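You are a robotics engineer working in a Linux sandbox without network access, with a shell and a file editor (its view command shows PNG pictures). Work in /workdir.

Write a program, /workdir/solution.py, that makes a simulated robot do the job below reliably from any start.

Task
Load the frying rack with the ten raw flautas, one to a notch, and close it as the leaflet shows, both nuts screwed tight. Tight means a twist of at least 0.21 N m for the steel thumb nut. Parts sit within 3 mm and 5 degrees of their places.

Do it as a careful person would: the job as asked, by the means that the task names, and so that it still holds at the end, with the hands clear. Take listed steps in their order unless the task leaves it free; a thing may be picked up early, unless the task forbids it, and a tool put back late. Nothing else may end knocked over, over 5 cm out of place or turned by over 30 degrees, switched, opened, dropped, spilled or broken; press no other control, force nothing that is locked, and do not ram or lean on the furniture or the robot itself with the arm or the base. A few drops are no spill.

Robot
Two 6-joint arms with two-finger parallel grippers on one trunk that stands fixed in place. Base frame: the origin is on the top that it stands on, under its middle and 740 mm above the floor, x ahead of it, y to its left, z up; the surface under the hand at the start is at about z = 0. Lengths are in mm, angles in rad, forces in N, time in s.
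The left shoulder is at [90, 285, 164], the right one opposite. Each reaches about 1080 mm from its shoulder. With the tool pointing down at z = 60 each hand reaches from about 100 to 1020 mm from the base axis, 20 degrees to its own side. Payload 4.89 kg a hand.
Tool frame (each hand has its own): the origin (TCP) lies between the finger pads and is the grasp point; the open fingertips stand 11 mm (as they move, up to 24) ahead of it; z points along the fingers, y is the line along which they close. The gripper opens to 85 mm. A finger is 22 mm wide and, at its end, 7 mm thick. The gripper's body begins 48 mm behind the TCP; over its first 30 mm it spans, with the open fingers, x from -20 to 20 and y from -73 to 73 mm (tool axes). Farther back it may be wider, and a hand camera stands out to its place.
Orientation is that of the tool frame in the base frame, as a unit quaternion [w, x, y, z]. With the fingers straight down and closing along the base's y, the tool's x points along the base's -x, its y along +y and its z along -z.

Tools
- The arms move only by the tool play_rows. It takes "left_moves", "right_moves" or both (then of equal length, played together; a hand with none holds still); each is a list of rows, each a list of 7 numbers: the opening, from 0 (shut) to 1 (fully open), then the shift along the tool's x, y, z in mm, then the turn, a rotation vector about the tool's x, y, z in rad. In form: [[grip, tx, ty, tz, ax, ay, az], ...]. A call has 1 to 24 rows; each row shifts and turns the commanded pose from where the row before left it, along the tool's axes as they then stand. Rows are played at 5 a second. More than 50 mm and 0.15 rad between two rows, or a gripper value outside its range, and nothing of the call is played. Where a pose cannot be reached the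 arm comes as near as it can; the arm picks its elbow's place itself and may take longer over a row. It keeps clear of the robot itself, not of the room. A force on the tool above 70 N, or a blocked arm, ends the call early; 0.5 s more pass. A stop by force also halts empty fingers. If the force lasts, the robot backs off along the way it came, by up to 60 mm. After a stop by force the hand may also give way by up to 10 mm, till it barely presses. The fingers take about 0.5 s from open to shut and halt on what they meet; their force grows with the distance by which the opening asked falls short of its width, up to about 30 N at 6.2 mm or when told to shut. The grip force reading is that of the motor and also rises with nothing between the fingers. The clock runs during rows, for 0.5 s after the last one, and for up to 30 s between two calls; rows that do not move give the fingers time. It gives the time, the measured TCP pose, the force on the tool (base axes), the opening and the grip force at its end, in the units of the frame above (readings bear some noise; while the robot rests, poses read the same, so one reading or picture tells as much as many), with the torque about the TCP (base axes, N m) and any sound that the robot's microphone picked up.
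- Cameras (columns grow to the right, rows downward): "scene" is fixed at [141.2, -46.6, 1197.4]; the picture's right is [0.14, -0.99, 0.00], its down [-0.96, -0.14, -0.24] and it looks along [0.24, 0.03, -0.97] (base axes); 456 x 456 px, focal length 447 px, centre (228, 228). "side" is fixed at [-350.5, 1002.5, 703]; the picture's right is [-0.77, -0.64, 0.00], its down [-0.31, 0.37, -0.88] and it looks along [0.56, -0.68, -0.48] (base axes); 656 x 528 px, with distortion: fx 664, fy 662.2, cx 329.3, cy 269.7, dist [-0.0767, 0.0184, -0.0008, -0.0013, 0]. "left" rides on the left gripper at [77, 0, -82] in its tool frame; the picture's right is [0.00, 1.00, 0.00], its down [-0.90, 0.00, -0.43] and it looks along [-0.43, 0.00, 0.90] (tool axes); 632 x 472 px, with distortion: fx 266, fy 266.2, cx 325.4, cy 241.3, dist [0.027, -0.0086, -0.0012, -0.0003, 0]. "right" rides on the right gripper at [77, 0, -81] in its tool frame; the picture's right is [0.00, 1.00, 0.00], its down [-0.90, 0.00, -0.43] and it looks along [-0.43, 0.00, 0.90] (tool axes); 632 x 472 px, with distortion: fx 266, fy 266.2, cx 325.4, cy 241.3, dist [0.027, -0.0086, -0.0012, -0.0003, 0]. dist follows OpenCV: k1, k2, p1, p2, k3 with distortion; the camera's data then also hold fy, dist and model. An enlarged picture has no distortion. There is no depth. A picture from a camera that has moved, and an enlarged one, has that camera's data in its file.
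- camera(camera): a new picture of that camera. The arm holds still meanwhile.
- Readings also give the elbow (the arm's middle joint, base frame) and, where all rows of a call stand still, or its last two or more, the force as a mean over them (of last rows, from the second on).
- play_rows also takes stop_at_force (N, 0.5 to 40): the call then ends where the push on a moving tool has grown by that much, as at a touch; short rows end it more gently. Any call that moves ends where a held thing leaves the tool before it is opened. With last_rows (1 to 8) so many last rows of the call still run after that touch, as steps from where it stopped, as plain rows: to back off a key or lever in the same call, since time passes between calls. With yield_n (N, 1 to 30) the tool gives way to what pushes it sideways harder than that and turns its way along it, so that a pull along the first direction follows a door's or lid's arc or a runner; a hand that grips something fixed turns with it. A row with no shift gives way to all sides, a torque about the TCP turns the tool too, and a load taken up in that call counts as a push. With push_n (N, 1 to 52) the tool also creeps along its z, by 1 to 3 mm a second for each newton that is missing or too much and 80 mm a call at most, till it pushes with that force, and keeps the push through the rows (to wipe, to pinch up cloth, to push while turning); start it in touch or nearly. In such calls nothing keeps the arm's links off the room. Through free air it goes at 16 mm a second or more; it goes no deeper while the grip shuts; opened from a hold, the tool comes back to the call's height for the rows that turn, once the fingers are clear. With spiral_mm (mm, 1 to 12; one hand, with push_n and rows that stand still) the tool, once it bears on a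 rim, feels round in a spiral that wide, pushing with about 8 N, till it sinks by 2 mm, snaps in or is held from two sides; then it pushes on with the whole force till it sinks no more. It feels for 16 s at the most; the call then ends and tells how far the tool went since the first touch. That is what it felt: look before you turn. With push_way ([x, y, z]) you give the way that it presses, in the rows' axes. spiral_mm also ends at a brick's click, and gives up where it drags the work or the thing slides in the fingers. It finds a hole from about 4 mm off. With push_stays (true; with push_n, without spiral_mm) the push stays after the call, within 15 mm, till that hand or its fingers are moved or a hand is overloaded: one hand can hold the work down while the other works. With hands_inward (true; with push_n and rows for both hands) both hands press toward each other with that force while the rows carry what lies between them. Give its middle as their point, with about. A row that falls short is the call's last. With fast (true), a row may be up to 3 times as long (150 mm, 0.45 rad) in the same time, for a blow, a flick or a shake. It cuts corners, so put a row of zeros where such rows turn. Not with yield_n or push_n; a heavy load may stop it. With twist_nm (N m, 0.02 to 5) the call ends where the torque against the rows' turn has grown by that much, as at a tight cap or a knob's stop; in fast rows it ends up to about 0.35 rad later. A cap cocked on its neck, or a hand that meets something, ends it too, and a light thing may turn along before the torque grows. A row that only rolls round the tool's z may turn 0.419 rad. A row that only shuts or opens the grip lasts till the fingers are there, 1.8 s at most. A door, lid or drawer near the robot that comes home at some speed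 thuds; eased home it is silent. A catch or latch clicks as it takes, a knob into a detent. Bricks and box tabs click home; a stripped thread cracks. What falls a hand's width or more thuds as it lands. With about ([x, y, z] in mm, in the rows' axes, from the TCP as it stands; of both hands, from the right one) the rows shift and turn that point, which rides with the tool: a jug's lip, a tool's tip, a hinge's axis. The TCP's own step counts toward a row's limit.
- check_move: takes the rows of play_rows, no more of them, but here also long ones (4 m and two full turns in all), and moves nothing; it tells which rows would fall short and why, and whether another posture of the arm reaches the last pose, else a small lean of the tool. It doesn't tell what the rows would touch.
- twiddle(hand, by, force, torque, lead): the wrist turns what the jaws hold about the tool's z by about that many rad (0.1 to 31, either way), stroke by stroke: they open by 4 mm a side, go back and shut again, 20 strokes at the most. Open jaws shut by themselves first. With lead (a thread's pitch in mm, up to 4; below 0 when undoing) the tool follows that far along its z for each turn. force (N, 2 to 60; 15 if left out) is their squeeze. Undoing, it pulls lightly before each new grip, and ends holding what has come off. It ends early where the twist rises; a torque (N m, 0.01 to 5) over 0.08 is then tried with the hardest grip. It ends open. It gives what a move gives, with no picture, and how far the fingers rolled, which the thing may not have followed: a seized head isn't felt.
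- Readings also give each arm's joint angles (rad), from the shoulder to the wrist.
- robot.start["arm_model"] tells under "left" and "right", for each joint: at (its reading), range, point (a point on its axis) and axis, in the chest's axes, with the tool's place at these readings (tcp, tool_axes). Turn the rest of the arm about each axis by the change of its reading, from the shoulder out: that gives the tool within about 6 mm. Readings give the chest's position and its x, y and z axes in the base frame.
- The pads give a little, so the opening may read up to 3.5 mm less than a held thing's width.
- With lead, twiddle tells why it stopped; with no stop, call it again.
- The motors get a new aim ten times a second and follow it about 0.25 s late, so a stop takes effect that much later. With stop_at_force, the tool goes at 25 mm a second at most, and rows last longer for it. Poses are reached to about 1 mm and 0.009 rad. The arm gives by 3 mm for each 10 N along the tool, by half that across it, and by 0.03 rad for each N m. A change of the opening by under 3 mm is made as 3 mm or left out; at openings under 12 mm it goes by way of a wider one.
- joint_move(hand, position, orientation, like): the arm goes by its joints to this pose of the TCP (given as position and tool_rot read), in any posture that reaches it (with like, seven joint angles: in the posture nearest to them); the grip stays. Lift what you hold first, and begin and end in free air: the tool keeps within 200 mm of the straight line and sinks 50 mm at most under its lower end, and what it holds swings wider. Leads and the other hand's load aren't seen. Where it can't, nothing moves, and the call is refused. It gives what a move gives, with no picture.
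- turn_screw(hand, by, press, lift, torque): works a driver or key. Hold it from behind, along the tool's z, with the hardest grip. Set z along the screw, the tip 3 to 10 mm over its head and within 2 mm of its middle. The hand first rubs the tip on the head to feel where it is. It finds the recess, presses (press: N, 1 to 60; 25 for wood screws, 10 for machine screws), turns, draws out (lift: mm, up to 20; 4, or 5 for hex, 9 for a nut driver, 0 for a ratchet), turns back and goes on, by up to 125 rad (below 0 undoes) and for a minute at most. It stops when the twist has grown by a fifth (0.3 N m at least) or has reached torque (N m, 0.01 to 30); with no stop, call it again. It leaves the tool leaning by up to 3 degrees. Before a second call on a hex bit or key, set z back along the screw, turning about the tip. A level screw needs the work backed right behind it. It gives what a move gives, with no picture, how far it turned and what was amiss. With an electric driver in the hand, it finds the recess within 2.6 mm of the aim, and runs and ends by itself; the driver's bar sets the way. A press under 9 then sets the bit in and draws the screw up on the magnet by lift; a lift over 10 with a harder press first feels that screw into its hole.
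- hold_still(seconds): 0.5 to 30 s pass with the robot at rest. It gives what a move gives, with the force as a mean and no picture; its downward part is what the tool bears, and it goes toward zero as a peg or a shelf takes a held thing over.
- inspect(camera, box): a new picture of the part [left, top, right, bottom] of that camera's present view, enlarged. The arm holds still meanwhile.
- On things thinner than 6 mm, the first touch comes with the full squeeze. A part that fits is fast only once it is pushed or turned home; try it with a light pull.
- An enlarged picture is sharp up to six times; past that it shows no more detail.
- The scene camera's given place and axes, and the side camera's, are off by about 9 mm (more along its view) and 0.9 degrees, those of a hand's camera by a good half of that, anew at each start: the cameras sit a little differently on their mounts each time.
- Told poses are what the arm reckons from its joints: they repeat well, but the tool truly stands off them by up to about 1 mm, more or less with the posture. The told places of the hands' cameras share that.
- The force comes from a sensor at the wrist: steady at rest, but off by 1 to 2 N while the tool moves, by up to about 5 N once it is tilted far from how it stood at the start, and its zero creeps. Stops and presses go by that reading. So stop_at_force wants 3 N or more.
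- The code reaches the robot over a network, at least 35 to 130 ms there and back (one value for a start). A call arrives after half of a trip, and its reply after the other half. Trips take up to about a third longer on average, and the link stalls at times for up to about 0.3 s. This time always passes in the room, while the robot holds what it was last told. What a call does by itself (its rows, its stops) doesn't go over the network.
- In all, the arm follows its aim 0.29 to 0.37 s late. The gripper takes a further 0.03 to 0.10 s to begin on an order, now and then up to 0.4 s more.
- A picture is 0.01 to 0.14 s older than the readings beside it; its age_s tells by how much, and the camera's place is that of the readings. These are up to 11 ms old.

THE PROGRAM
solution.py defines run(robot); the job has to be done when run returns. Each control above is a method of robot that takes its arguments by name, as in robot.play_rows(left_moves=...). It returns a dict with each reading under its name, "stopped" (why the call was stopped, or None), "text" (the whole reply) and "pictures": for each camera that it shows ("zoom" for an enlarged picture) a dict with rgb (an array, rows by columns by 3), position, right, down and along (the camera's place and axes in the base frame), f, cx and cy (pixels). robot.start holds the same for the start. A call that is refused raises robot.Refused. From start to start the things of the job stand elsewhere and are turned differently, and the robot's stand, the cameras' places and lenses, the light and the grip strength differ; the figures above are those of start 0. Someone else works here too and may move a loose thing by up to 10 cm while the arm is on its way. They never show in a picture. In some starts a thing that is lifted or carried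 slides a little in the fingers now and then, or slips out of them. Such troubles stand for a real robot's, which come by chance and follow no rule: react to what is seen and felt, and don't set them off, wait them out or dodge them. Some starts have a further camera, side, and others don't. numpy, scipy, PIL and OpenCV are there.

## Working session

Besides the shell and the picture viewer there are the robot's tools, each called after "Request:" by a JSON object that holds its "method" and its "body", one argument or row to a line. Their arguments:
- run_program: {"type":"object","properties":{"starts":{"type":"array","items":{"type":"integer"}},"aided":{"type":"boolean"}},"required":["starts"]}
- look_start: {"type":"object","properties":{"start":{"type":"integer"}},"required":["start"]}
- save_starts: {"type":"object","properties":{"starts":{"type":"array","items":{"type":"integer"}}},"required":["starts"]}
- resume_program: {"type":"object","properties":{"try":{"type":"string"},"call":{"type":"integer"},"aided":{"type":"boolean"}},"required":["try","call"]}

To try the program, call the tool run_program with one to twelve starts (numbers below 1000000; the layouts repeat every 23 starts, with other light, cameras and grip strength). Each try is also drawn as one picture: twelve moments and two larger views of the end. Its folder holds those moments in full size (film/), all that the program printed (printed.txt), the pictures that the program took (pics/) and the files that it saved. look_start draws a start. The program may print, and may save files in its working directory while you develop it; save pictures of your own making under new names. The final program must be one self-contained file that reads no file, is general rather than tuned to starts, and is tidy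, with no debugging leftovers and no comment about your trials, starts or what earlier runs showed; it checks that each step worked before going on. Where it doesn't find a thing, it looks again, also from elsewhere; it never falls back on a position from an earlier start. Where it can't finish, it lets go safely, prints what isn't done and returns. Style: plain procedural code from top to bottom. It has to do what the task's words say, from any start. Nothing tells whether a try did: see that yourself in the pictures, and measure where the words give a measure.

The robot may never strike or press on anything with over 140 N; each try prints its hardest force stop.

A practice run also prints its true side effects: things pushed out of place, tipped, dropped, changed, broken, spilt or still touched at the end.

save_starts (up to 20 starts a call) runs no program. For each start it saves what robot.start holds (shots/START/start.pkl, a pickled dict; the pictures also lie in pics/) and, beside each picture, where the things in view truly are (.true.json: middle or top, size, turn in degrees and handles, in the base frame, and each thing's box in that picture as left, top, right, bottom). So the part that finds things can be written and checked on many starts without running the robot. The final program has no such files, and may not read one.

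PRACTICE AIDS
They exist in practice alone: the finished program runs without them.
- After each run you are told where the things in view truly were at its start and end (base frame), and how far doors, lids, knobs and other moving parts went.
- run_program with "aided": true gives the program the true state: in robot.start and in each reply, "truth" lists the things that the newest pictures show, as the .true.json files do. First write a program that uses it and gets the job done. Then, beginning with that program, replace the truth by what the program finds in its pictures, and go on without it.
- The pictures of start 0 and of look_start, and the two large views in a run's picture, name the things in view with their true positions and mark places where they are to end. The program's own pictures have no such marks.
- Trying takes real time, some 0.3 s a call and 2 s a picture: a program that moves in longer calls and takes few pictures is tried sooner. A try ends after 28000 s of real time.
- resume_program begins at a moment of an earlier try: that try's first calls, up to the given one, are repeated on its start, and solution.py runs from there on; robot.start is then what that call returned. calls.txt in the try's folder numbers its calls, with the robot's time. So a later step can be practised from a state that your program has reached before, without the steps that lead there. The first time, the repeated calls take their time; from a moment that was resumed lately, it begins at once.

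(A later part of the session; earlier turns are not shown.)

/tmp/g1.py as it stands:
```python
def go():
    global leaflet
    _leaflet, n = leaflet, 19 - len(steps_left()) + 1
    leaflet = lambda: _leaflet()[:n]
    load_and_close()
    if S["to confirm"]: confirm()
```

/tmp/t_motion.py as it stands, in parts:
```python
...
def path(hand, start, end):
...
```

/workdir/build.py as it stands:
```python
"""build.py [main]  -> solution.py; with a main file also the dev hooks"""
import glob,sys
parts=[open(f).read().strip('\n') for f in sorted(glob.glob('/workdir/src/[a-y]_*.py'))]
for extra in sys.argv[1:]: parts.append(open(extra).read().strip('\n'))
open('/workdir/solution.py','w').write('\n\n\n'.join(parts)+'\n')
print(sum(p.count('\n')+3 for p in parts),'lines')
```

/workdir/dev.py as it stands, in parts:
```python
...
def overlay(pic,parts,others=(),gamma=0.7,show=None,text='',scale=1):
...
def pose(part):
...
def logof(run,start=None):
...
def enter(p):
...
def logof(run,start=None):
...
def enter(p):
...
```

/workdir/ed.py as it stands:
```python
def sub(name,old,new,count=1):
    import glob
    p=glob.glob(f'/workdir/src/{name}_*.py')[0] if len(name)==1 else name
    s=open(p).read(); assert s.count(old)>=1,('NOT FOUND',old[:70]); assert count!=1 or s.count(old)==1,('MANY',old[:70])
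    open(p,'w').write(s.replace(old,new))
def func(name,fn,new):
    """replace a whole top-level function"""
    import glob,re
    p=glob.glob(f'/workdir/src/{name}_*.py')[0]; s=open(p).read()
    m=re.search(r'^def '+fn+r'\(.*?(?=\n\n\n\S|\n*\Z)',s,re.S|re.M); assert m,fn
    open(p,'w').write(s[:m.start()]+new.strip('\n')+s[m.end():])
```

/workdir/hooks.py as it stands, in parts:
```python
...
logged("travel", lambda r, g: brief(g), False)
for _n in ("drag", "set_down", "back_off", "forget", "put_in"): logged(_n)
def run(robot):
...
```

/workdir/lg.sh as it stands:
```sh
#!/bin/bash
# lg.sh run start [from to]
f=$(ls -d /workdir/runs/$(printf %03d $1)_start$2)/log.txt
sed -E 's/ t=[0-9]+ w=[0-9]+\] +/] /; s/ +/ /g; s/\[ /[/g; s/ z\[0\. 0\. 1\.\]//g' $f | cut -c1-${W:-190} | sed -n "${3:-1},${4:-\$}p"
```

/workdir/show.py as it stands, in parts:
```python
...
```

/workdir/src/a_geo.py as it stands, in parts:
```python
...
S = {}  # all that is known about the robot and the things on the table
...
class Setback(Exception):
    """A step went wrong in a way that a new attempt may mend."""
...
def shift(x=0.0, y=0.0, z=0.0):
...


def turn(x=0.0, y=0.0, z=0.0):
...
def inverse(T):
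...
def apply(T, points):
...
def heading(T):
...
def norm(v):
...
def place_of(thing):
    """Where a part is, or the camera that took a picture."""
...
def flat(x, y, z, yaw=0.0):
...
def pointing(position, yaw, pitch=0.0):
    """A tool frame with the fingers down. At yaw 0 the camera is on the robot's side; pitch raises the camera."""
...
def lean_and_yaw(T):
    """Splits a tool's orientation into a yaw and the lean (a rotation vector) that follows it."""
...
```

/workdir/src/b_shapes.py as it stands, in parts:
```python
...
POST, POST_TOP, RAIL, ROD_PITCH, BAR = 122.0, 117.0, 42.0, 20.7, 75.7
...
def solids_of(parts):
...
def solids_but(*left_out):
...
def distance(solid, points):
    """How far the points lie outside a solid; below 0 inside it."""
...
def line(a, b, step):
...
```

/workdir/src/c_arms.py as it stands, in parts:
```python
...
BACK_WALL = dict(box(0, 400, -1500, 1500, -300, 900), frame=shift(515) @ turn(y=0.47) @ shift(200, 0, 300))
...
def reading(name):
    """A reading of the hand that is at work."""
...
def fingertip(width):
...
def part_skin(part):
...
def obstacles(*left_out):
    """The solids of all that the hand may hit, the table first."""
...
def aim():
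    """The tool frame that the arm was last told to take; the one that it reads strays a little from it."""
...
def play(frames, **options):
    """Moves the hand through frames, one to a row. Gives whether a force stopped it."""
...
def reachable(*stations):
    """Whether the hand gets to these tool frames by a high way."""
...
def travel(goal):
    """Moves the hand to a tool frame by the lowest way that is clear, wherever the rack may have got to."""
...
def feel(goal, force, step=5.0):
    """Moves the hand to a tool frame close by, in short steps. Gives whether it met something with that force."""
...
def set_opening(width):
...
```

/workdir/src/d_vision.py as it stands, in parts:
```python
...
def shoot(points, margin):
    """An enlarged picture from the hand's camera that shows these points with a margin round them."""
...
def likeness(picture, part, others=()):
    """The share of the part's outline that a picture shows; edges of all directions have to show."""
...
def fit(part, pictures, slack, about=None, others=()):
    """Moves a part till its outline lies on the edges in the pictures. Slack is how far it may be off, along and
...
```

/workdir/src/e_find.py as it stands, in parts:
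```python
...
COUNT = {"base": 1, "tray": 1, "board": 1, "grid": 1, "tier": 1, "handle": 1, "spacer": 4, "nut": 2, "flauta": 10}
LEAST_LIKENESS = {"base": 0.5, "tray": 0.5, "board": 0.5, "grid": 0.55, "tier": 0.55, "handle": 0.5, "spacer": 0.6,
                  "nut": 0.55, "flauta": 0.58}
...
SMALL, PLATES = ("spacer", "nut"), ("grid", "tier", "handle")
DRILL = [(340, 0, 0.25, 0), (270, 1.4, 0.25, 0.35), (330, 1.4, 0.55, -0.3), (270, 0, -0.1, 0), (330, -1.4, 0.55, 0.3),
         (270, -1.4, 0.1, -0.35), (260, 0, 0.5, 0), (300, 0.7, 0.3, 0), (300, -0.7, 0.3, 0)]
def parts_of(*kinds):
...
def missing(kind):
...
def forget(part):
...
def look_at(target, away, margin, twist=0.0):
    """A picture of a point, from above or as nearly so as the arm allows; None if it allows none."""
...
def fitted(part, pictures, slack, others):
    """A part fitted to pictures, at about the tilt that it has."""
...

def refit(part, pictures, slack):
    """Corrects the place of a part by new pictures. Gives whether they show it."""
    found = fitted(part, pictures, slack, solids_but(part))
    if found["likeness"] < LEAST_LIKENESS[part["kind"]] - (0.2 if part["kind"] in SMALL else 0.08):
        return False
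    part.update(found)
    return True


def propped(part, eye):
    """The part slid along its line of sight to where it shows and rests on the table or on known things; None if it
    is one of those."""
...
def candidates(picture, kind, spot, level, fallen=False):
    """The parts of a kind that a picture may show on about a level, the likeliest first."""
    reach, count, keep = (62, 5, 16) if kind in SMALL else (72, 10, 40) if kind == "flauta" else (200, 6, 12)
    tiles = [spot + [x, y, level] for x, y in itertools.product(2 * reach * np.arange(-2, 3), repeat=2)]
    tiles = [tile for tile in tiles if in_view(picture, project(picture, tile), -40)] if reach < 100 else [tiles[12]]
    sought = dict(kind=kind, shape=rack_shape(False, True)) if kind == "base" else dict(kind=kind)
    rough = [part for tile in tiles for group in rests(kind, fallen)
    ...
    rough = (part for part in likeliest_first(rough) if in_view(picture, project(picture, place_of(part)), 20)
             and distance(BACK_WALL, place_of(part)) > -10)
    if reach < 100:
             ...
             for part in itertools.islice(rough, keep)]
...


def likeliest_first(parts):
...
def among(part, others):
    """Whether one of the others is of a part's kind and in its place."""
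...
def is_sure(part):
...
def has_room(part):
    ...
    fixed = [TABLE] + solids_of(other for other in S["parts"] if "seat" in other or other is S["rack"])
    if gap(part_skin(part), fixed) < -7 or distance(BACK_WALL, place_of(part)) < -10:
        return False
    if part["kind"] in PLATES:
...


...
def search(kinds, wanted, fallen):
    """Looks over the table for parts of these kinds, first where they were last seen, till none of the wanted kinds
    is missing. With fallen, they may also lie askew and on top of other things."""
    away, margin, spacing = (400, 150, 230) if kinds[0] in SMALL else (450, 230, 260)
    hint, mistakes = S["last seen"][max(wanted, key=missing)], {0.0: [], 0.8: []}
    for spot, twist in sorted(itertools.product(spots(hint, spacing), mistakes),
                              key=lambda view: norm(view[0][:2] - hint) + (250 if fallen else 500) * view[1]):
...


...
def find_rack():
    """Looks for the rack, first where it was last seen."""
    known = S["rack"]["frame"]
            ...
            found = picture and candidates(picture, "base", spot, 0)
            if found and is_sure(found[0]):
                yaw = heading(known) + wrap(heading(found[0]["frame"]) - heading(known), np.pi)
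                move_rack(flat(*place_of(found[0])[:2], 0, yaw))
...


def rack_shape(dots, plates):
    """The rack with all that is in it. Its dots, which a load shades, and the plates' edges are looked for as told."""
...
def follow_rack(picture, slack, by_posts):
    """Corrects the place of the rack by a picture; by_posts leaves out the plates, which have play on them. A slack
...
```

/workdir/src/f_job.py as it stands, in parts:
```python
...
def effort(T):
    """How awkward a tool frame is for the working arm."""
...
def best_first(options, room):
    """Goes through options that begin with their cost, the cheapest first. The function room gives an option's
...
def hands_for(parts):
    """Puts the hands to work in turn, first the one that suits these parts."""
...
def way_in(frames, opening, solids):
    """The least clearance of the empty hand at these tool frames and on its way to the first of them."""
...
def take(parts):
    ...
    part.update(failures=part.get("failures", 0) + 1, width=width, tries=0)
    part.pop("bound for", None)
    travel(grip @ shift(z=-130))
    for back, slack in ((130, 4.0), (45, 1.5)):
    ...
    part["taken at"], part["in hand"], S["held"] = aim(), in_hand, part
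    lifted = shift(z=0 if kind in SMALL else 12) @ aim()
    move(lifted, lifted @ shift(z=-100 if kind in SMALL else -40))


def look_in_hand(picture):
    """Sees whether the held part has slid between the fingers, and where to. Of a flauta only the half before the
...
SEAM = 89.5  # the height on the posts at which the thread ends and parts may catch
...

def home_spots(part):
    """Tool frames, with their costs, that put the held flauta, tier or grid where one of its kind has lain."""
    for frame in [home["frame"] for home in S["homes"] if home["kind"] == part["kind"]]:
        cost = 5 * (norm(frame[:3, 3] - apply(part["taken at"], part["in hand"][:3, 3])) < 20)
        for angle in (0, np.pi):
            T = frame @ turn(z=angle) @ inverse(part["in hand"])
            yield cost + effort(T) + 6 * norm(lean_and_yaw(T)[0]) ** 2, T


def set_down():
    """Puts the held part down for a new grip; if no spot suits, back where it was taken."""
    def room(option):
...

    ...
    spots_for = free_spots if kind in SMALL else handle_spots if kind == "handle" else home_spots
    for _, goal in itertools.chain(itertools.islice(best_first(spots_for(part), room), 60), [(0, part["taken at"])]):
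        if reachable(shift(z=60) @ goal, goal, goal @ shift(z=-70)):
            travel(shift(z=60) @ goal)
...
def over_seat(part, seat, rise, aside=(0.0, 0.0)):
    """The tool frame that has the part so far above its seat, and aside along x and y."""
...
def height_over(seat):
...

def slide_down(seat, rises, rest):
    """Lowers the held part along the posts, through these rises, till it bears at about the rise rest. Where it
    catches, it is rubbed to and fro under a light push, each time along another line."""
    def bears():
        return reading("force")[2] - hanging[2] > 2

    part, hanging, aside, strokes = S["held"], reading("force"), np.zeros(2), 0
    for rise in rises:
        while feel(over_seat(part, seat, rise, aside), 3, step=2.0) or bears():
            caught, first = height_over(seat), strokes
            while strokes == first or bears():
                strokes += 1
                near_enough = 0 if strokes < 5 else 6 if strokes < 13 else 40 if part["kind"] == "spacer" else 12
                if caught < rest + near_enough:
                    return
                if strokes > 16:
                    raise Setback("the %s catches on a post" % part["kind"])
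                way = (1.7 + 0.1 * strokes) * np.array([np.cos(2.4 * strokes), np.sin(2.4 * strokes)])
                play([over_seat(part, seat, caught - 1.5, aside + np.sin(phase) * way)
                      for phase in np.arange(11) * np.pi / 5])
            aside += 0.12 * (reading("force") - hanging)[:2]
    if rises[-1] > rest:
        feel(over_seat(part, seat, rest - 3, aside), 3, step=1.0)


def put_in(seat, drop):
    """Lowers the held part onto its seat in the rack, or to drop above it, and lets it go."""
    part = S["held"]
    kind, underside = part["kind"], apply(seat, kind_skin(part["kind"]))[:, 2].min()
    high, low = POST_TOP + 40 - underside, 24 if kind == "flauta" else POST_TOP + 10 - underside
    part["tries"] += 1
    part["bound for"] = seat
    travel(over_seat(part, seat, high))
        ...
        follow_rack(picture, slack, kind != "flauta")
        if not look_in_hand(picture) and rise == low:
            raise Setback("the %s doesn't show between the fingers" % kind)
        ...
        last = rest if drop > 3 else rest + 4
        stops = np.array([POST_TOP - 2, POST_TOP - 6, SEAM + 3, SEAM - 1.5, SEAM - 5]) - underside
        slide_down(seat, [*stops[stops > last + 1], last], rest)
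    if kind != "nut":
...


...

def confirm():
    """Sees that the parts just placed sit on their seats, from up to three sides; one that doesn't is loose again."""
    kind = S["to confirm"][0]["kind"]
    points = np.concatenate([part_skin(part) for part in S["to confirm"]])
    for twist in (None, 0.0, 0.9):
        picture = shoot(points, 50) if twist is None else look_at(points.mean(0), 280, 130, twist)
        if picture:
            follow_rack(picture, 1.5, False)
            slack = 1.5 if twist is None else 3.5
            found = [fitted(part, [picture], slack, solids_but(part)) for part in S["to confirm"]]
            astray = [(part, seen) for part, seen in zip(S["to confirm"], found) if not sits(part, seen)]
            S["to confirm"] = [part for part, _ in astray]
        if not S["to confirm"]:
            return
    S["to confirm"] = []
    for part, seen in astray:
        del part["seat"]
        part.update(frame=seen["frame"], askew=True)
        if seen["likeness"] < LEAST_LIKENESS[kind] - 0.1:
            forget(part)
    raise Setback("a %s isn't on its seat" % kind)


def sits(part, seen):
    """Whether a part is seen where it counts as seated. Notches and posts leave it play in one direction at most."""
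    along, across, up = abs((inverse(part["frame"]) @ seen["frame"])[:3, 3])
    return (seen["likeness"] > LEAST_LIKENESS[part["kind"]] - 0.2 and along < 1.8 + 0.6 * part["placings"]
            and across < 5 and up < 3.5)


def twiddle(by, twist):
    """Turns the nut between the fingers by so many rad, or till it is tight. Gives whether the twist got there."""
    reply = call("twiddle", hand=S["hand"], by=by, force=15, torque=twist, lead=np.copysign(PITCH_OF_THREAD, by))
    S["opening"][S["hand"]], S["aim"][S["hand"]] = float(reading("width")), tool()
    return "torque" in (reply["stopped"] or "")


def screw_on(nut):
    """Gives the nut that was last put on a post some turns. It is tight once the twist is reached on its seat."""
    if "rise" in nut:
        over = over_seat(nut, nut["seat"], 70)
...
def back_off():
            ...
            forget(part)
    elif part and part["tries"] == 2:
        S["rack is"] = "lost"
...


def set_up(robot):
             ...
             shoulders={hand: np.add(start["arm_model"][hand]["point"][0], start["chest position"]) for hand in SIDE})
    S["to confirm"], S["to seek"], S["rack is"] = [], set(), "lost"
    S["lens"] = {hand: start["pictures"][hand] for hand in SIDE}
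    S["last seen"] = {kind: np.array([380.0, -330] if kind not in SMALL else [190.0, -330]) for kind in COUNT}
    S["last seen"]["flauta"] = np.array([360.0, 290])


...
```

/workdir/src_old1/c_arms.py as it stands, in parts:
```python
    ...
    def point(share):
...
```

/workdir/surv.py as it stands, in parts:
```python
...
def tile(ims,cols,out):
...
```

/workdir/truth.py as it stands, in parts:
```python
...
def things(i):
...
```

```bash
cd /workdir && cat > /tmp/st3.py <<'EOF'
import glob,re
import numpy as np
num=lambda s: np.array([float(x) for x in re.findall(r'-?[\d.]+',s)])
for f in sorted(glob.glob('runs/0[23]*/log.txt')):
    if f<'runs/028': continue
    kind=None; on=False
    for l in open(f):
        m=re.search(r'==== FILL (\w+)',l)
        if m: kind=m.group(1)
        if kind not in('tier','grid','handle'): continue
        if re.search(r'\] +put_in F',l): on=True; M0=None; out=[]
        if on:
            m=re.search(r'(feel ->|rub) (\w+) at (\[.*?\]) F(\[.*?\]) M(\[.*?\])',l)
            if m:
                p,F,M=map(num,m.groups()[2:])
                if M0 is None: M0=M;F0=F;z0=p[2]
                else: out.append('%s%.0f:%.2f/%.0f'%('r' if m.group(1)=='rub' else 'T' if m.group(2)=='True' else '',z0-p[2]-10,np.linalg.norm((M-M0)[:2]),F[2]-F0[2]))
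            if 'slide_down' in l: on=False; print(f[5:-8][:3],f[14:-8],kind,' '.join(out)[:200])
EOF
python3 /tmp/st3.py
```

```text
028 165 tier 3:0.06/0 7:0.05/0 25:0.03/-0 29:0.02/0 33:0.04/0 69:0.01/0 T70:0.01/-0
028 166 tier 2:0.04/-0 6:0.06/0 24:0.06/0 28:0.08/0 33:0.03/-0 68:0.08/0 T74:0.08/1
028 166 grid 2:0.06/-0 7:0.03/0 25:0.05/-0 29:0.04/-0 32:0.00/0 T34:0.04/-0
029 164 tier 2:0.07/0 6:0.04/-1 24:0.06/0 28:0.37/2 r29:0.07/-0 30:0.09/-1 33:0.06/-0 68:0.08/0 T74:0.14/1
031 166 handle T-1:0.04/-0 r1:0.02/0 1:0.04/-0 4:0.02/0 23:0.03/0 T26:0.03/1
032 173 tier 2:0.06/0 6:0.09/0 24:0.08/0 29:0.02/0 32:0.04/1 68:0.12/0 74:0.28/2
032 173 grid 3:0.01/0 7:0.07/-0 24:0.04/0 29:0.04/-0 32:0.06/0 T36:0.07/1
032 173 handle 2:0.08/-0 6:0.06/0 23:0.10/0 T28:0.03/1
032 177 tier 3:0.04/0 7:0.13/-0 25:0.07/0 29:0.08/-0 33:0.01/-1 69:0.06/-0 75:0.19/2
032 177 grid 2:0.08/-0 6:0.08/0 24:0.08/0 29:0.04/0 31:0.10/0 T35:0.06/1
032 177 handle 2:0.03/0 6:0.10/0 23:0.03/-0 T28:0.01/1
032 190 tier 2:0.09/0 6:0.07/0 24:0.03/0 29:0.04/0 32:0.07/1 68:0.09/1 74:0.12/2
032 190 grid 2:0.18/1 6:0.02/0 24:0.04/0 28:0.04/0 T30:0.09/1 r31:0.08/0 31:0.09/-0 T35:0.13/1
032 190 handle 2:0.02/-1 6:0.09/-0 23:0.11/-1 T29:0.02/-0
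036 200 tier 2:0.01/0 6:0.14/-0 24:0.11/-0 T27:0.22/1 r29:0.13/0 29:0.11/0 32:0.09/0 68:0.01/0 T73:0.04/1
036 200 grid 2:0.12/1 6:0.12/-1 24:0.20/-0 28:0.13/-0 31:0.08/-1 T35:0.16/-0
036 200 handle 2:0.03/0 5:0.10/-1 23:0.10/1 T27:0.07/1
036 201 tier T-1:0.06/0 r0:0.06/-0 0:0.11/-0 4:0.08/0 22:0.09/1 T25:0.15/1 r27:0.02/0 27:0.03/0 31:0.01/1 67:0.10/0 T71:0.08/1
036 201 grid 2:0.11/1 6:0.08/1 24:0.03/1 28:0.07/1 T30:0.04/0 r31:0.09/0 31:0.09/1 T34:0.03/0
036 201 handle 1:0.06/-1 5:0.11/-0 T11:0.03/-1 r12:0.05/-0 22:0.06/-1 T28:0.02/0
036 202 tier 2:0.09/0 6:0.08/0 24:0.11/-0 28:0.07/0 32:0.10/-0 68:0.04/0 T72:0.02/0
036 202 grid 2:0.09/0 6:0.07/0 24:0.08/-0 28:0.09/0 31:0.09/0 T36:0.24/1
036 202 handle 2:0.05/0 6:0.09/-0 23:0.09/0 T26:0.06/1
036 203 tier 2:0.09/-0 6:0.04/-0 24:0.06/0 28:0.03/0 32:0.05/0 68:0.02/0 74:0.03/1
036 204 tier 2:0.10/1 6:0.16/0 25:0.09/0 29:0.06/-1 32:0.16/0 T34:0.17/-0 r35:0.04/-1 T36:0.03/0 r38:0.06/-0 71:0.16/-1 T72:0.24/0
036 204 grid 3:0.05/-0 6:0.13/-1 25:0.10/0 28:0.27/2 r30:0.03/-1 29:0.06/-0 31:0.06/0 T36:0.09/1
036 204 handle 1:0.13/-0 5:0.07/0 23:0.06/-0 T28:0.14/0
036 205 tier 3:0.19/0 6:0.13/1 24:0.14/-0 29:0.08/0 T31:0.14/-0 r33:0.25/-0 33:0.09/1 68:0.09/1 T75:0.08/0
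036 205 grid 2:0.15/0 6:0.05/1 24:0.14/0 T28:0.10/-0 r29:0.17/-0 29:0.16/0 31:0.09/1 T36:0.04/1
036 205 handle T0:0.05/0 r1:0.09/-1 1:0.06/-1 4:0.02/0 22:0.13/0 T26:0.08/1
038 207 tier 2:0.05/0 6:0.08/-0 24:0.08/-0 28:0.08/-0 31:0.07/-0 67:0.16/-0 T74:0.05/0
038 207 grid 2:0.01/0 6:0.03/0 25:0.05/-0 29:0.01/0 32:0.02/0 T37:0.07/1
038 207 handle 2:0.04/-0 6:0.04/-0 24:0.10/-0 T28:0.05/0
038 208 tier T0:0.05/2 r2:0.04/0 1:0.08/0 5:0.03/-0 23:0.06/1 28:0.09/1 31:0.06/0 66:0.09/0 T73:0.08/1
038 208 grid 2:0.04/-0 6:0.09/0 24:0.08/0 T27:0.13/0 r29:0.16/-1 29:0.17/-1 31:0.13/-0 T35:0.10/-0
038 208 handle 2:0.27/1 5:0.07/0 23:0.09/1 T28:0.22/1
038 211 tier 2:0.05/0 6:0.06/0 24:0.12/-0 29:0.03/-0 33:0.03/0 68:0.11/0 75:0.01/2
038 211 grid 2:0.04/1 T3:0.09/-0 r5:0.06/-0 6:0.30/3 T17:0.03/0 r18:0.02/0 T20:0.07/4 r21:0.22/4 r21:0.23/6 r21:0.23/8 r21:0.39/5 r21:0.38/3 r22:0.30/2 T22:0.12/2 r22:0.22/7 r22:0.47/6 r22:0.36/4 r22:0.25/6 r23:0.
038 211 grid T8:0.12/-0 r8:0.12/0 7:0.07/-1 11:0.14/1 T17:0.13/0 r17:0.16/2 T18:0.10/-0 r18:0.32/2 r19:0.38/1 T20:0.21/1 r21:0.15/0 T21:0.18/2 r21:0.15/2 r21:0.23/3 r22:0.51/1 T21:0.24/1 r22:0.40/4 r22:0.23/4 r22:
038 214 tier 2:0.06/0 6:0.07/-0 24:0.05/-0 29:0.12/0 32:0.11/0 68:0.10/-0 T74:0.13/1
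038 214 grid 2:0.13/1 5:0.19/0 24:0.07/1 28:0.10/1 30:0.08/2 T31:0.08/2
038 214 handle 3:0.15/0 7:0.08/0 23:0.04/0 T29:0.09/2
038 215 tier 2:0.08/0 6:0.05/0 23:0.04/1 T28:0.02/0 r29:0.05/0 29:0.06/0 32:0.11/0 68:0.09/1 T73:0.11/1
038 215 grid 2:0.03/0 6:0.05/-0 24:0.05/-0 28:0.25/2 30:0.30/3 r31:0.06/-0 31:0.05/-0 T35:0.17/0
038 215 handle 2:0.11/-0 6:0.12/-0 23:0.07/0 T29:0.06/0
038 221 tier 2:0.04/0 6:0.04/1 25:0.06/0 28:0.01/0 32:0.08/1 69:0.05/1 T74:0.16/2
038 221 grid 2:0.12/1 7:0.11/1 24:0.16/1 28:0.18/3 r30:0.17/0 29:0.13/-0 31:0.07/0 T36:0.23/1
038 221 handle 3:0.05/-0 T4:0.04/0 r5:0.08/0 7:0.12/0 24:0.08/1 T30:0.22/1
038 222 tier 2:0.04/0 6:0.05/0 24:0.04/-0 29:0.03/0 32:0.01/1 68:0.08/0 T74:0.09/-0
038 222 grid 2:0.17/0 5:0.07/0 23:0.12/-0 28:0.06/-1 T28:0.10/0 r29:0.15/0 31:0.12/0 T35:0.23/1
038 222 handle 2:0.01/-0 T2:0.10/-0 r4:0.14/-1 6:0.15/-0 23:0.08/-0 T28:0.03/0
038 226 tier 2:0.09/0 6:0.09/0 24:0.01/0 28:0.12/0 T31:0.02/0 r32:0.06/-1 32:0.06/-1 68:0.05/-0 T71:0.03/-0
```

```bash
cd /workdir && cat > /tmp/e1.py <<'EOF'
import sys; sys.path.insert(0,'/workdir')
from ed import *
# 1. leniency of refit
func('e','refit','''
def refit(part, pictures, slack):
    """Corrects the place of a part by new pictures. Gives whether they show it. The arm's shadow may dim it, so less
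    is asked of it each time that the step has failed."""
    found = fitted(part, pictures, slack, solids_but(part))
    least = LEAST_LIKENESS[part["kind"]] - (0.2 if part["kind"] in SMALL else 0.08) - 0.06 * S["setbacks"]
    if found["likeness"] < max(least, 0.28):
        return False
    part.update(found)
    return True
''')
sub('f','''        if not look_in_hand(picture) and rise == low:''','''        if not look_in_hand(picture) and rise == low and S["setbacks"] < 4:''')
# 3. phantoms
sub('e','distance(BACK_WALL, place_of(part)) > -10','distance(BACK_WALL, place_of(part)) > -3')
sub('e','distance(BACK_WALL, place_of(part)) < -10','distance(BACK_WALL, place_of(part)) < -3')
sub('e','''    """Looks over the table for parts of these kinds, first where they were last seen, till none of the wanted kinds
    is missing. With fallen, they may also lie askew and on top of other things."""
    away, margin, spacing = (400, 150, 230) if kinds[0] in SMALL else (450, 230, 260)
    hint, mistakes = S["last seen"][max(wanted, key=missing)], {0.0: [], 0.8: []}
''','''    """Looks over the table for parts of these kinds till none of the wanted kinds is missing. It begins where they
    were last seen, unless that has led nowhere. With fallen, they may also lie askew and on top of other things."""
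    away, margin, spacing = (400, 150, 230) if kinds[0] in SMALL else (450, 230, 260)
    hint, mistakes = np.array(FIRST_LOOK[kinds[0]]), {0.0: [], 0.8: []}
    if S["setbacks"] % 4 < 3:
        hint = S["last seen"].get(max(wanted, key=missing), hint)
''')
sub('e','''DRILL = [''','''FIRST_LOOK = {"flauta": (360, 290), **dict.fromkeys(PLATES, (380, -330)), **dict.fromkeys(SMALL, (190, -330))}
DRILL = [''')
sub('f','''    S["to confirm"], S["to seek"], S["rack is"] = [], set(), "lost"
''','''    S["to confirm"], S["to seek"], S["last seen"], S["rack is"] = [], set(), {}, "lost"
''')
sub('f','''    S["last seen"] = {kind: np.array([380.0, -330] if kind not in SMALL else [190.0, -330]) for kind in COUNT}
    S["last seen"]["flauta"] = np.array([360.0, 290])
''','')
# 4. not the same spot again
func('f','home_spots','''
def home_spots(part):
    """Tool frames, with their costs, that put the held flauta, tier or grid where one of its kind has lain."""
    for home, angle in itertools.product(S["homes"], (0, np.pi)):
        if home["kind"] == part["kind"]:
            T = home["frame"] @ turn(z=angle) @ inverse(part["in hand"])
            yield effort(T) + 6 * norm(lean_and_yaw(T)[0]) ** 2, T
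''')
sub('f','''    """Puts the held part down for a new grip; if no spot suits, back where it was taken."""''','''    """Puts the held part down for a new grip; back where it was taken only if no other spot suits."""''')
sub('f','''    for _, goal in itertools.chain(itertools.islice(best_first(spots_for(part), room), 60), [(0, part["taken at"])]):
''','''    middle, old = part["in hand"][:3, 3], part["taken at"]
    options = ((cost + 5 * (norm(apply(T, middle) - apply(old, middle)) < 35), T) for cost, T in spots_for(part))
    for _, goal in itertools.chain(itertools.islice(best_first(options, room), 60), [(0, old)]):
''')
# 2. plates that catch
func('f','slide_down','''
def slide_down(seat, rises, rest):
    """Lowers the held part along the posts, through these rises, till it bears at about the rise rest. Where it
    catches, it is rubbed to and fro under a light push, each time along another line. A plate that catches with one
    end turns between the fingers before the force grows much, but the torque tells."""
    def lopsided():
        return part["kind"] in PLATES and norm((reading("wrist_torque") - level)[:2]) > 0.2

    def bears():
        return reading("force")[2] - hanging[2] > 2 or lopsided()

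    part, hanging, level = S["held"], reading("force"), reading("wrist_torque")
    aside, strokes, hitches = np.zeros(2), 0, 0
    for rise in rises:
        hitches = max(hitches - 1, 0)
        while feel(over_seat(part, seat, rise, aside), 3, step=2.0) or bears():
            caught, first = height_over(seat), strokes
            hitches += 2 * lopsided()
            while strokes == first or bears():
                strokes += 1
                near_enough = 0 if strokes < 5 else 6 if strokes < 13 else 40 if part["kind"] == "spacer" else 12
                if caught < rest + near_enough:
                    return
                if strokes > 16 or hitches > 3 and caught > rest + 8:
                    raise Setback("the %s catches on a post" % part["kind"])
                way = (1.7 + 0.1 * strokes) * np.array([np.cos(2.4 * strokes), np.sin(2.4 * strokes)])
                play([over_seat(part, seat, caught - 1.5, aside + np.sin(phase) * way)
                      for phase in np.arange(11) * np.pi / 5])
            aside += 0.12 * (reading("force") - hanging)[:2]
    if rises[-1] > rest:
        feel(over_seat(part, seat, rest - 3, aside), 3, step=1.0)
''')
sub('f','''        stops = np.array([POST_TOP - 2, POST_TOP - 6, SEAM + 3, SEAM - 1.5, SEAM - 5]) - underside
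''','''        stops = np.linspace(POST_TOP - 2, SEAM - 5, 10)[slice(None) if kind in PLATES else [0, 1, 7, 8, 9]] - underside
''')
sub('f','''    elif part and part["tries"] == 2:''','''    elif part and part["tries"] == (1 if part["kind"] in PLATES else 2):''')
EOF
python3 /tmp/e1.py && grep -n "stops" src/f_job.py
```

```text
415:        stops = np.linspace(POST_TOP - 2, SEAM - 5, 10)[slice(None) if kind in PLATES else [0, 1, 7, 8, 9]] - underside
416:        slide_down(seat, [*stops[stops > last + 1], last], rest)
```

```bash
cd /workdir && cat > /tmp/e2.py <<'EOF'
import sys; sys.path.insert(0,'/workdir')
from ed import *
func('f','slide_down','''
def slide_down(seat, rises, rest):
    """Lowers the held part along the posts, through these rises, till it bears at about the rise rest. Where it
    catches, it is rubbed to and fro under a light push, each time along another line. A plate that catches with one
    end turns between the fingers before the force grows much; the torque tells, and it mustn't go on till it wedges."""
    def lopsided():
        return part["kind"] in PLATES and norm((reading("wrist_torque") - level)[:2]) > 0.2

    def bears():
        return reading("force")[2] - hanging[2] > 2 or lopsided()

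    part, hanging, level = S["held"], reading("force"), reading("wrist_torque")
    aside, strokes, last_free = np.zeros(2), 0, rises[0] + 3
    for rise in rises:
        strokes_so_far = strokes
        while feel(over_seat(part, seat, rise, aside), 3, step=2.0) or bears():
            caught, first = height_over(seat), strokes
            while strokes == first or bears():
                strokes += 1
                near_enough = 0 if strokes < 5 else 6 if strokes < 13 else 40 if part["kind"] == "spacer" else 12
                if caught < rest + near_enough:
                    return
                if strokes > 16 or lopsided() and rest + 8 < caught < last_free - 8:
                    raise Setback("the %s catches on a post" % part["kind"])
                way = (1.7 + 0.1 * strokes) * np.array([np.cos(2.4 * strokes), np.sin(2.4 * strokes)])
                play([over_seat(part, seat, caught - 1.5, aside + np.sin(phase) * way)
                      for phase in np.arange(11) * np.pi / 5])
            aside += 0.12 * (reading("force") - hanging)[:2]
        if strokes == strokes_so_far:
            last_free = rise
    if rises[-1] > rest:
        feel(over_seat(part, seat, rest - 3, aside), 3, step=1.0)
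''')
sub('f','''        stops = np.linspace(POST_TOP - 2, SEAM - 5, 10)[slice(None) if kind in PLATES else [0, 1, 7, 8, 9]] - underside
''','''        stops = np.array([POST_TOP - 2, POST_TOP - 6, SEAM + 3, SEAM - 1.5, SEAM - 5]) - underside
        if kind in PLATES:
            stops = np.linspace(stops[0], stops[-1], 10)
''')
# find_rack
sub('e','''    """Looks for the rack, first where it was last seen."""''','''    """Looks for the rack, first where it was last seen. There it needn't show well: something may have fallen on it."""''')
sub('e','''            if found and is_sure(found[0]):
''','''            if found and (is_sure(found[0]) or found[0]["likeness"] > 0.35 and among(found[0], S["parts"])):
''')
# plates up the posts
func('f','confirm','''
def confirm():
    """Sees that the parts just placed sit on their seats, from up to three sides; one that doesn't is loose again."""
    kind, pictures = S["to confirm"][0]["kind"], []
    points = np.concatenate([part_skin(part) for part in S["to confirm"]])
    for twist in (None, 0.0, 0.9):
        picture = shoot(points, 50) if twist is None else look_at(points.mean(0), 280, 130, twist)
        if picture:
            pictures.append(picture)
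            follow_rack(picture, 1.5, False)
            slack = 1.5 if twist is None else 3.5
            found = [fitted(part, [picture], slack, solids_but(part)) for part in S["to confirm"]]
            astray = [(part, seen) for part, seen in zip(S["to confirm"], found) if not sits(part, seen)]
            S["to confirm"] = [part for part, _ in astray]
        if not S["to confirm"]:
            return
    for part, seen in astray:
        if kind in PLATES:
            seen = up_the_posts(part, pictures[-2:])
        part["frame"] = seen["frame"]
        if kind in PLATES and seen["likeness"] > LEAST_LIKENESS[kind] - 0.1 and is_threaded(part):
            press_down(part)
            raise Setback("the %s was wedged on the posts" % kind)
        del part["seat"]
        part["askew"] = True
        if seen["likeness"] < LEAST_LIKENESS[kind] - 0.1:
            forget(part)
    S["to confirm"] = []
    raise Setback("a %s isn't on its seat" % kind)


def up_the_posts(plate, pictures):
    """A plate that isn't on its seat, fitted to pictures as if its ends had stayed behind on the posts or their tips."""
    rises, others = np.arange(0, POST_TOP + 5 - place_of(plate)[2], 5), solids_but(plate)
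    frames = [plate["frame"] @ shift(z=(a + b) / 2) @ turn(y=np.arctan((a - b) / 2 / POST))
              for a, b in itertools.product(rises, repeat=2)]
    frames.sort(key=lambda T: -sum(likeness(picture, dict(plate, frame=T, play=2.5), others) for picture in pictures))
    return likeliest_first(fit(dict(plate, frame=T), pictures, [3, 3, 3, 0.08, 0.015, 0.02], T, others)
                           for T in frames[:8])[0]


def is_threaded(plate):
    """Whether both posts go through their holes in a plate."""
    holes = apply(inverse(S["rack"]["frame"]) @ plate["frame"], [[-POST, 0, 0], [POST, 0, 0]])
    return holes[:, 2].max() < POST_TOP - 2 and norm(abs(holes[:, :2]) - [POST, 0]).max() < 3


def press_down(plate):
    """Frees a plate that is wedged on the posts, with the shut fingertips on its higher end."""
    spot = max(apply(plate["frame"], [[-98, 0, 15], [98, 0, 15]]), key=lambda point: point[2])
    frames = [pointing(spot, yaw) @ shift(z=-fingertip(0)) for yaw in np.arange(16) * np.pi / 8]
    for _ in hands_for([plate]):
        set_opening(0)
        for _, T in best_first([(effort(T), T) for T in frames], lambda option: way_in([option[1]], 0, obstacles())):
            if reachable(T @ shift(z=-60), T):
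                travel(T @ shift(z=-60))
                if not feel(T, 4):
                    feel(T @ shift(z=20), 25, step=1.5)
                return
''')
sub('f','''    lifted = shift(z=0 if kind in SMALL else 12) @ aim()
''','''    lifted = shift(z=0 if kind in SMALL else 80 if kind in PLATES and place_of(part)[2] > 40 else 12) @ aim()
''')
EOF
python3 /tmp/e2.py && awk 'length>120{print FILENAME":"FNR}' src/*.py; python3 show.py 38 211 2 112r 113r 114r 118r
```

```text
src/f_job.py:468
```

View /workdir/v/s.png

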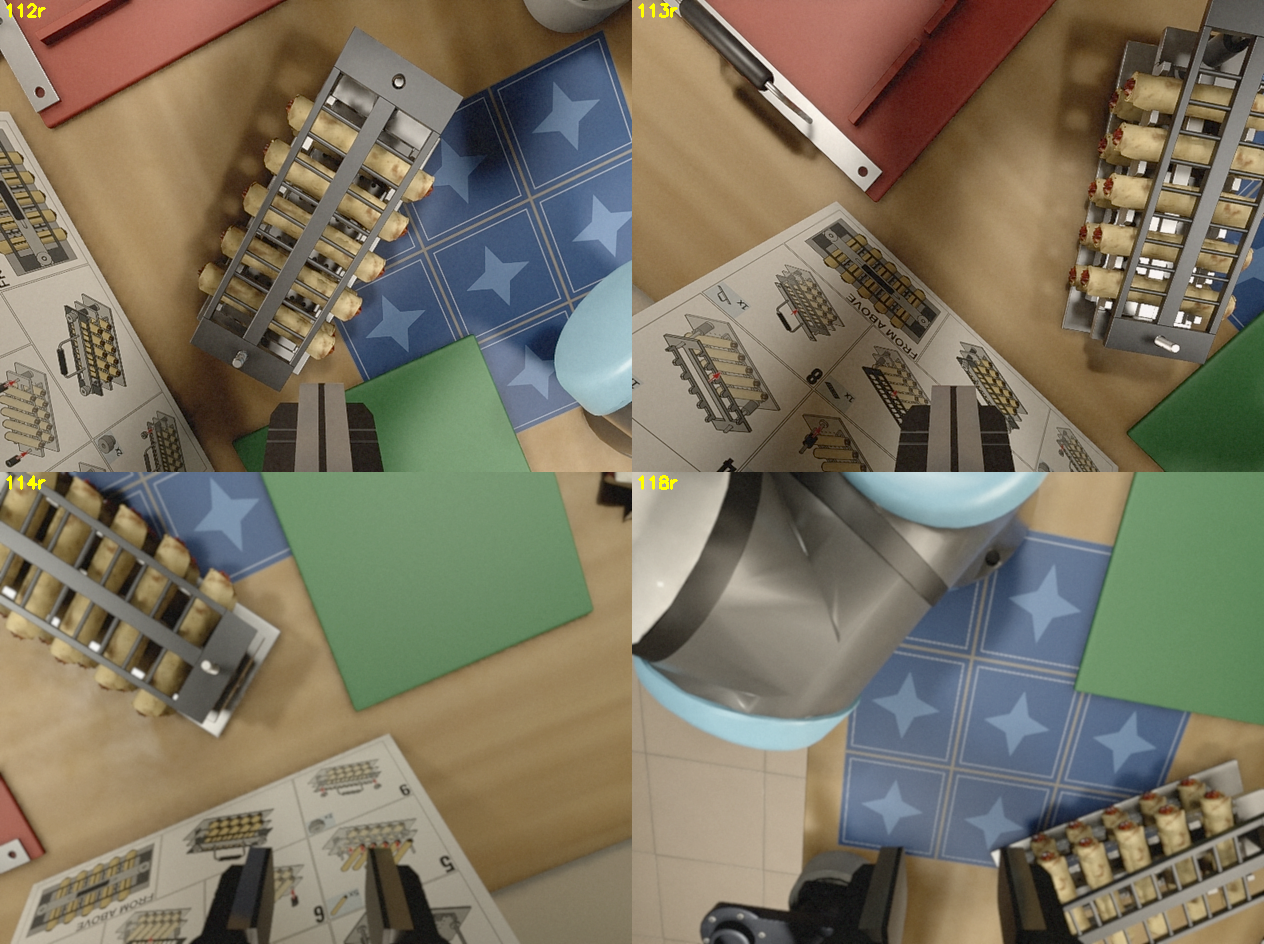

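```bash
cd /workdir && sed -i 's/"""A plate that isn.t on its seat, fitted to pictures as if its ends had stayed behind on the posts or their tips."""/"""A plate that is not on its seat, fitted to pictures as if its ends had stayed behind on or atop the posts."""/' src/f_job.py && awk 'length>120{print FILENAME":"FNR}' src/*.py; cat > /tmp/t1.py <<'EOF'
exec(open('/workdir/dev.py').read())
pics,states=logof(38,211)
for ns in ([112,113],[112,114],[113,114],[112]):
    ps=[pics[n] for n in ns]; enter(ps[0])
    g=parts_of('grid')[0]
    t=time.time(); r=up_the_posts(g,ps); print(ns,pose(r),is_threaded(r),apply(inverse(S["rack"]["frame"]) @ r["frame"], [[-POST, 0, 0], [POST, 0, 0]]).ravel(),time.time()-t)
    for p in ps:
        S['rack is']='just found'
        known = flat(*place_of(S["rack"])[:2], S["floor"][S["hand"]], heading(S["rack"]["frame"]))
        others = solids_of(part for part in S["parts"] if "seat" not in part and part is not S["rack"])
        f=fit(dict(S['rack'],frame=known,shape=rack_shape(True,True)),[p],[1.5,1.5,.25,0,0,.01],others=others)
        print('  rack',pose(f),likeness(p,dict(f,shape=rack_shape(False,True),play=1.0),others))
tile([overlay(p,[r],solids_but(g)) for p in (pics[112],pics[113])],2,'v/s.png')
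EOF
python3 /tmp/t1.py
```

```text
[112, 113] grid [318.2 105.8  99.1] yaw -146.4 z-axis [0.11 0.07 0.99] like 0.71 False [ 120.52   -3.17   82.52 -121.4     0.01  114.14] 8.333374977111816
  rack base [318.6 106.1   0.9] yaw 34.0 z-axis [0. 0. 1.] like 0.44 0.5006632668523466
  rack base [317.7 105.7   0.6] yaw 33.9 z-axis [0. 0. 1.] like 0.36 0.41961355869767736
[112, 114] grid [318.4 105.8  98.8] yaw -146.4 z-axis [0.11 0.07 0.99] like 0.65 False [ 120.75   -3.34   82.55 -121.23   -0.14  113.66] 8.075405836105347
  rack base [318.6 106.1   0.9] yaw 34.0 z-axis [0. 0. 1.] like 0.44 0.5006632668523466
  rack base [319.8 105.2   0.9] yaw 34.2 z-axis [0. 0. 1.] like 0.41 0.49641597756594547
[113, 114] grid [318.5 105.7  99.3] yaw -146.4 z-axis [0.11 0.08 0.99] like 0.64 False [ 120.73   -3.4    82.52 -121.13   -0.23  114.65] 8.270031452178955
  rack base [317.7 105.7   0.6] yaw 33.9 z-axis [0. 0. 1.] like 0.36 0.41961355869767736
  rack base [319.8 105.2   0.9] yaw 34.2 z-axis [0. 0. 1.] like 0.41 0.49641597756594547
[112] grid [318.3 105.9  99. ] yaw -146.3 z-axis [0.11 0.07 0.99] like 0.74 False [ 120.67   -3.01   82.25 -121.19   -0.13  114.32] 4.208523511886597
  rack base [318.6 106.1   0.9] yaw 34.0 z-axis [0. 0. 1.] like 0.44 0.5006632668523466
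```

```bash
cd /workdir && cat > /tmp/e3.py <<'EOF'
import sys; sys.path.insert(0,'/workdir')
from ed import *
sub('f','''        if kind in PLATES:
            seen = up_the_posts(part, pictures[-2:])
        part["frame"] = seen["frame"]
        if kind in PLATES and seen["likeness"] > LEAST_LIKENESS[kind] - 0.1 and is_threaded(part):
            press_down(part)
            raise Setback("the %s was wedged on the posts" % kind)
        del part["seat"]
        part["askew"] = True
        if seen["likeness"] < LEAST_LIKENESS[kind] - 0.1:
            forget(part)
''','''        seen = up_the_posts(part, pictures[-2:]) if kind in PLATES else seen
        shows = seen["likeness"] > LEAST_LIKENESS[kind] - 0.1
        part.update(frame=seen["frame"], askew=True)
        part["pressed"] = kind in PLATES and shows and is_threaded(part) and not part.get("pressed")
        if part["pressed"]:
            press_down(part)
            raise Setback("the %s was wedged on the posts" % kind)
        part["bound for"] = part.pop("seat")
        if not shows:
            forget(part)
''')
func('f','is_threaded','''
def is_threaded(plate):
    """Whether a plate has both its holes at the posts."""
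    holes = apply(inverse(S["rack"]["frame"]) @ plate["frame"], [[-POST, 0, 0], [POST, 0, 0]])
    return norm(abs(holes[:, :2]) - [POST, 0]).max() < 5
''')
sub('f','''    part.pop("bound for", None)
''','')
EOF
python3 /tmp/e3.py; grep -n '"bound for"' src/*.py; sed -i 's/for _n in ("drag", /logged("up_the_posts", lambda r, *a: brief(r), False)\nfor _n in ("press_down", "drag", /' hooks.py; tail -12 hooks.py | head -4; ./lg.sh 38 226 | grep "==== FILL grid" | head -3;  ./lg.sh 38 222 | grep "==== FILL nut" | head -8
```

```text
src/f_job.py:397:    part["bound for"] = seat
src/f_job.py:429:    seat = part.pop("bound for")
src/f_job.py:459:        part["bound for"] = part.pop("seat")
src/f_job.py:590:    over_it = part and "bound for" in part and norm((S["rack"]["frame"] @ part["bound for"] - part["frame"])[:2, 3]) < 6
for _n in ("press_down", "drag", "set_down", "back_off", "forget", "put_in"): logged(_n)
def run(robot):
    try:
        main(robot) if "main" in globals() else _run(robot)
[568] ==== FILL grid [0. 0. 81.5]
[569] ==== FILL grid [0. 0. 81.5]
[576] ==== FILL grid [0. 0. 81.5]
[635] ==== FILL nut [-122. 0. 108.5]
[636] ==== FILL nut [-122. 0. 108.5]
[660] ==== FILL nut [-122. 0. 108.5]
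[682] ==== FILL nut [-122. 0. 108.5]
[684] ==== FILL nut [-122. 0. 108.5]
[690] ==== FILL nut [-122. 0. 108.5]
[696] ==== FILL nut [-122. 0. 108.5]
[698] ==== FILL nut [122. 0. 108.5]
```

```bash
cd /workdir && sed -i 's/n + 110/n + 160/' resm.py && python3 resm.py /tmp/g1.py 38:211:652 && python3 -m pyflakes solution.py 2>/dev/null | head
```

```text
1958 lines
38:211:652 ([328.2, 89.6, 190.0], 'right', 652) set() 13 [('handle', array([ 493., -245.,    7.]))]
```

Request:
{"method": "resume_program", "body": {
  "try": "038_start211",
  "call": 652
}}

```text
start 211: the program ran to its end; ended at 1327 s after 160 calls; force stops 0; side effects: none; picture: runs/039_start211/film.png
truly, at the start (base frame, mm): rack base middle [317.0, 107.0, 59.0], turned 34.0 degrees; raw flauta middle [283.0, 493.0, 20.0], turned -91.0 degrees; raw flauta middle [283.0, 446.0, 20.0], turned -91.0 degrees; raw flauta middle [282.0, 399.0, 20.0], turned -91.0 degrees; raw flauta middle [282.0, 352.0, 20.0], turned -91.0 degrees; raw flauta middle [282.0, 305.0, 20.0], turned -91.0 degrees; dark spacer middle [182.0, -69.0, 15.0], turned -122.0 degrees; dark spacer middle [360.0, -65.0, 15.0], turned 134.0 degrees; raw flauta middle [433.0, 491.0, 20.0], turned -91.0 degrees; raw flauta middle [433.0, 444.0, 20.0], turned -91.0 degrees; raw flauta middle [432.0, 397.0, 20.0], turned -91.0 degrees; raw flauta middle [432.0, 350.0, 20.0], turned -91.0 degrees; raw flauta middle [432.0, 303.0, 20.0], turned -91.0 degrees; dark spacer middle [184.0, -339.0, 10.0], turned 96.0 degrees; dark spacer middle [228.0, -273.0, 23.0], turned -163.0 degrees; notched tier middle [315.0, -245.0, 31.0], turned -90.0 degrees
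truly, at the end (base frame, mm): rack base middle [318.0, 106.0, 59.0], turned 34.0 degrees; raw flauta middle [249.0, 61.0, 26.0], turned -146.0 degrees; raw flauta middle [385.0, 150.0, 26.0], turned -146.0 degrees; raw flauta middle [283.0, 83.0, 26.0], turned -146.0 degrees; raw flauta middle [351.0, 128.0, 26.0], turned -146.0 degrees; raw flauta middle [317.0, 105.0, 26.0], turned -146.0 degrees; dark spacer middle [216.0, 38.0, 29.0], turned -109.0 degrees; dark spacer middle [419.0, 173.0, 29.0], turned 161.0 degrees; raw flauta middle [387.0, 151.0, 64.0], turned -148.0 degrees; raw flauta middle [351.0, 130.0, 64.0], turned -146.0 degrees; raw flauta middle [251.0, 61.0, 64.0], turned -146.0 degrees; raw flauta middle [284.0, 83.0, 64.0], turned -146.0 degrees; raw flauta middle [317.0, 107.0, 64.0], turned -146.0 degrees; dark spacer middle [419.0, 173.0, 67.0], turned -125.0 degrees; dark spacer middle [216.0, 38.0, 67.0], turned -108.0 degrees; notched tier middle [318.0, 107.0, 55.0], turned -146.0 degrees
Trying again: the handle catches on a post
Trying again: the handle catches on a post
Trying again: the handle catches on a post
69, in wrapper
    r = inner(*a, **k)
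  File "solution.py", line 484, in travel
    elif passes(*way, goal):
         ~~~~~~^^^^^^^^^^^^
  File "solution.py", line 463, in passes
    "fall short" in key for key in call("check_move", **{S["hand"] + "_moves": rows_for(frames)}))
                                   ~~~~^^^^^^^^^^^^^^^^^^^^^^^^^^^^^^^^^^^^^^^^^^^^^^^^^^^^^^^^^^
  File "solution.py", line 1888, in call
    if DEV["calls"] > DEV.get("limit", 1600): raise RuntimeError("call limit")
                                              ^^^^^^^^^^^^^^^^^^^^^^^^^^^^^^^^
RuntimeError: call limit
```

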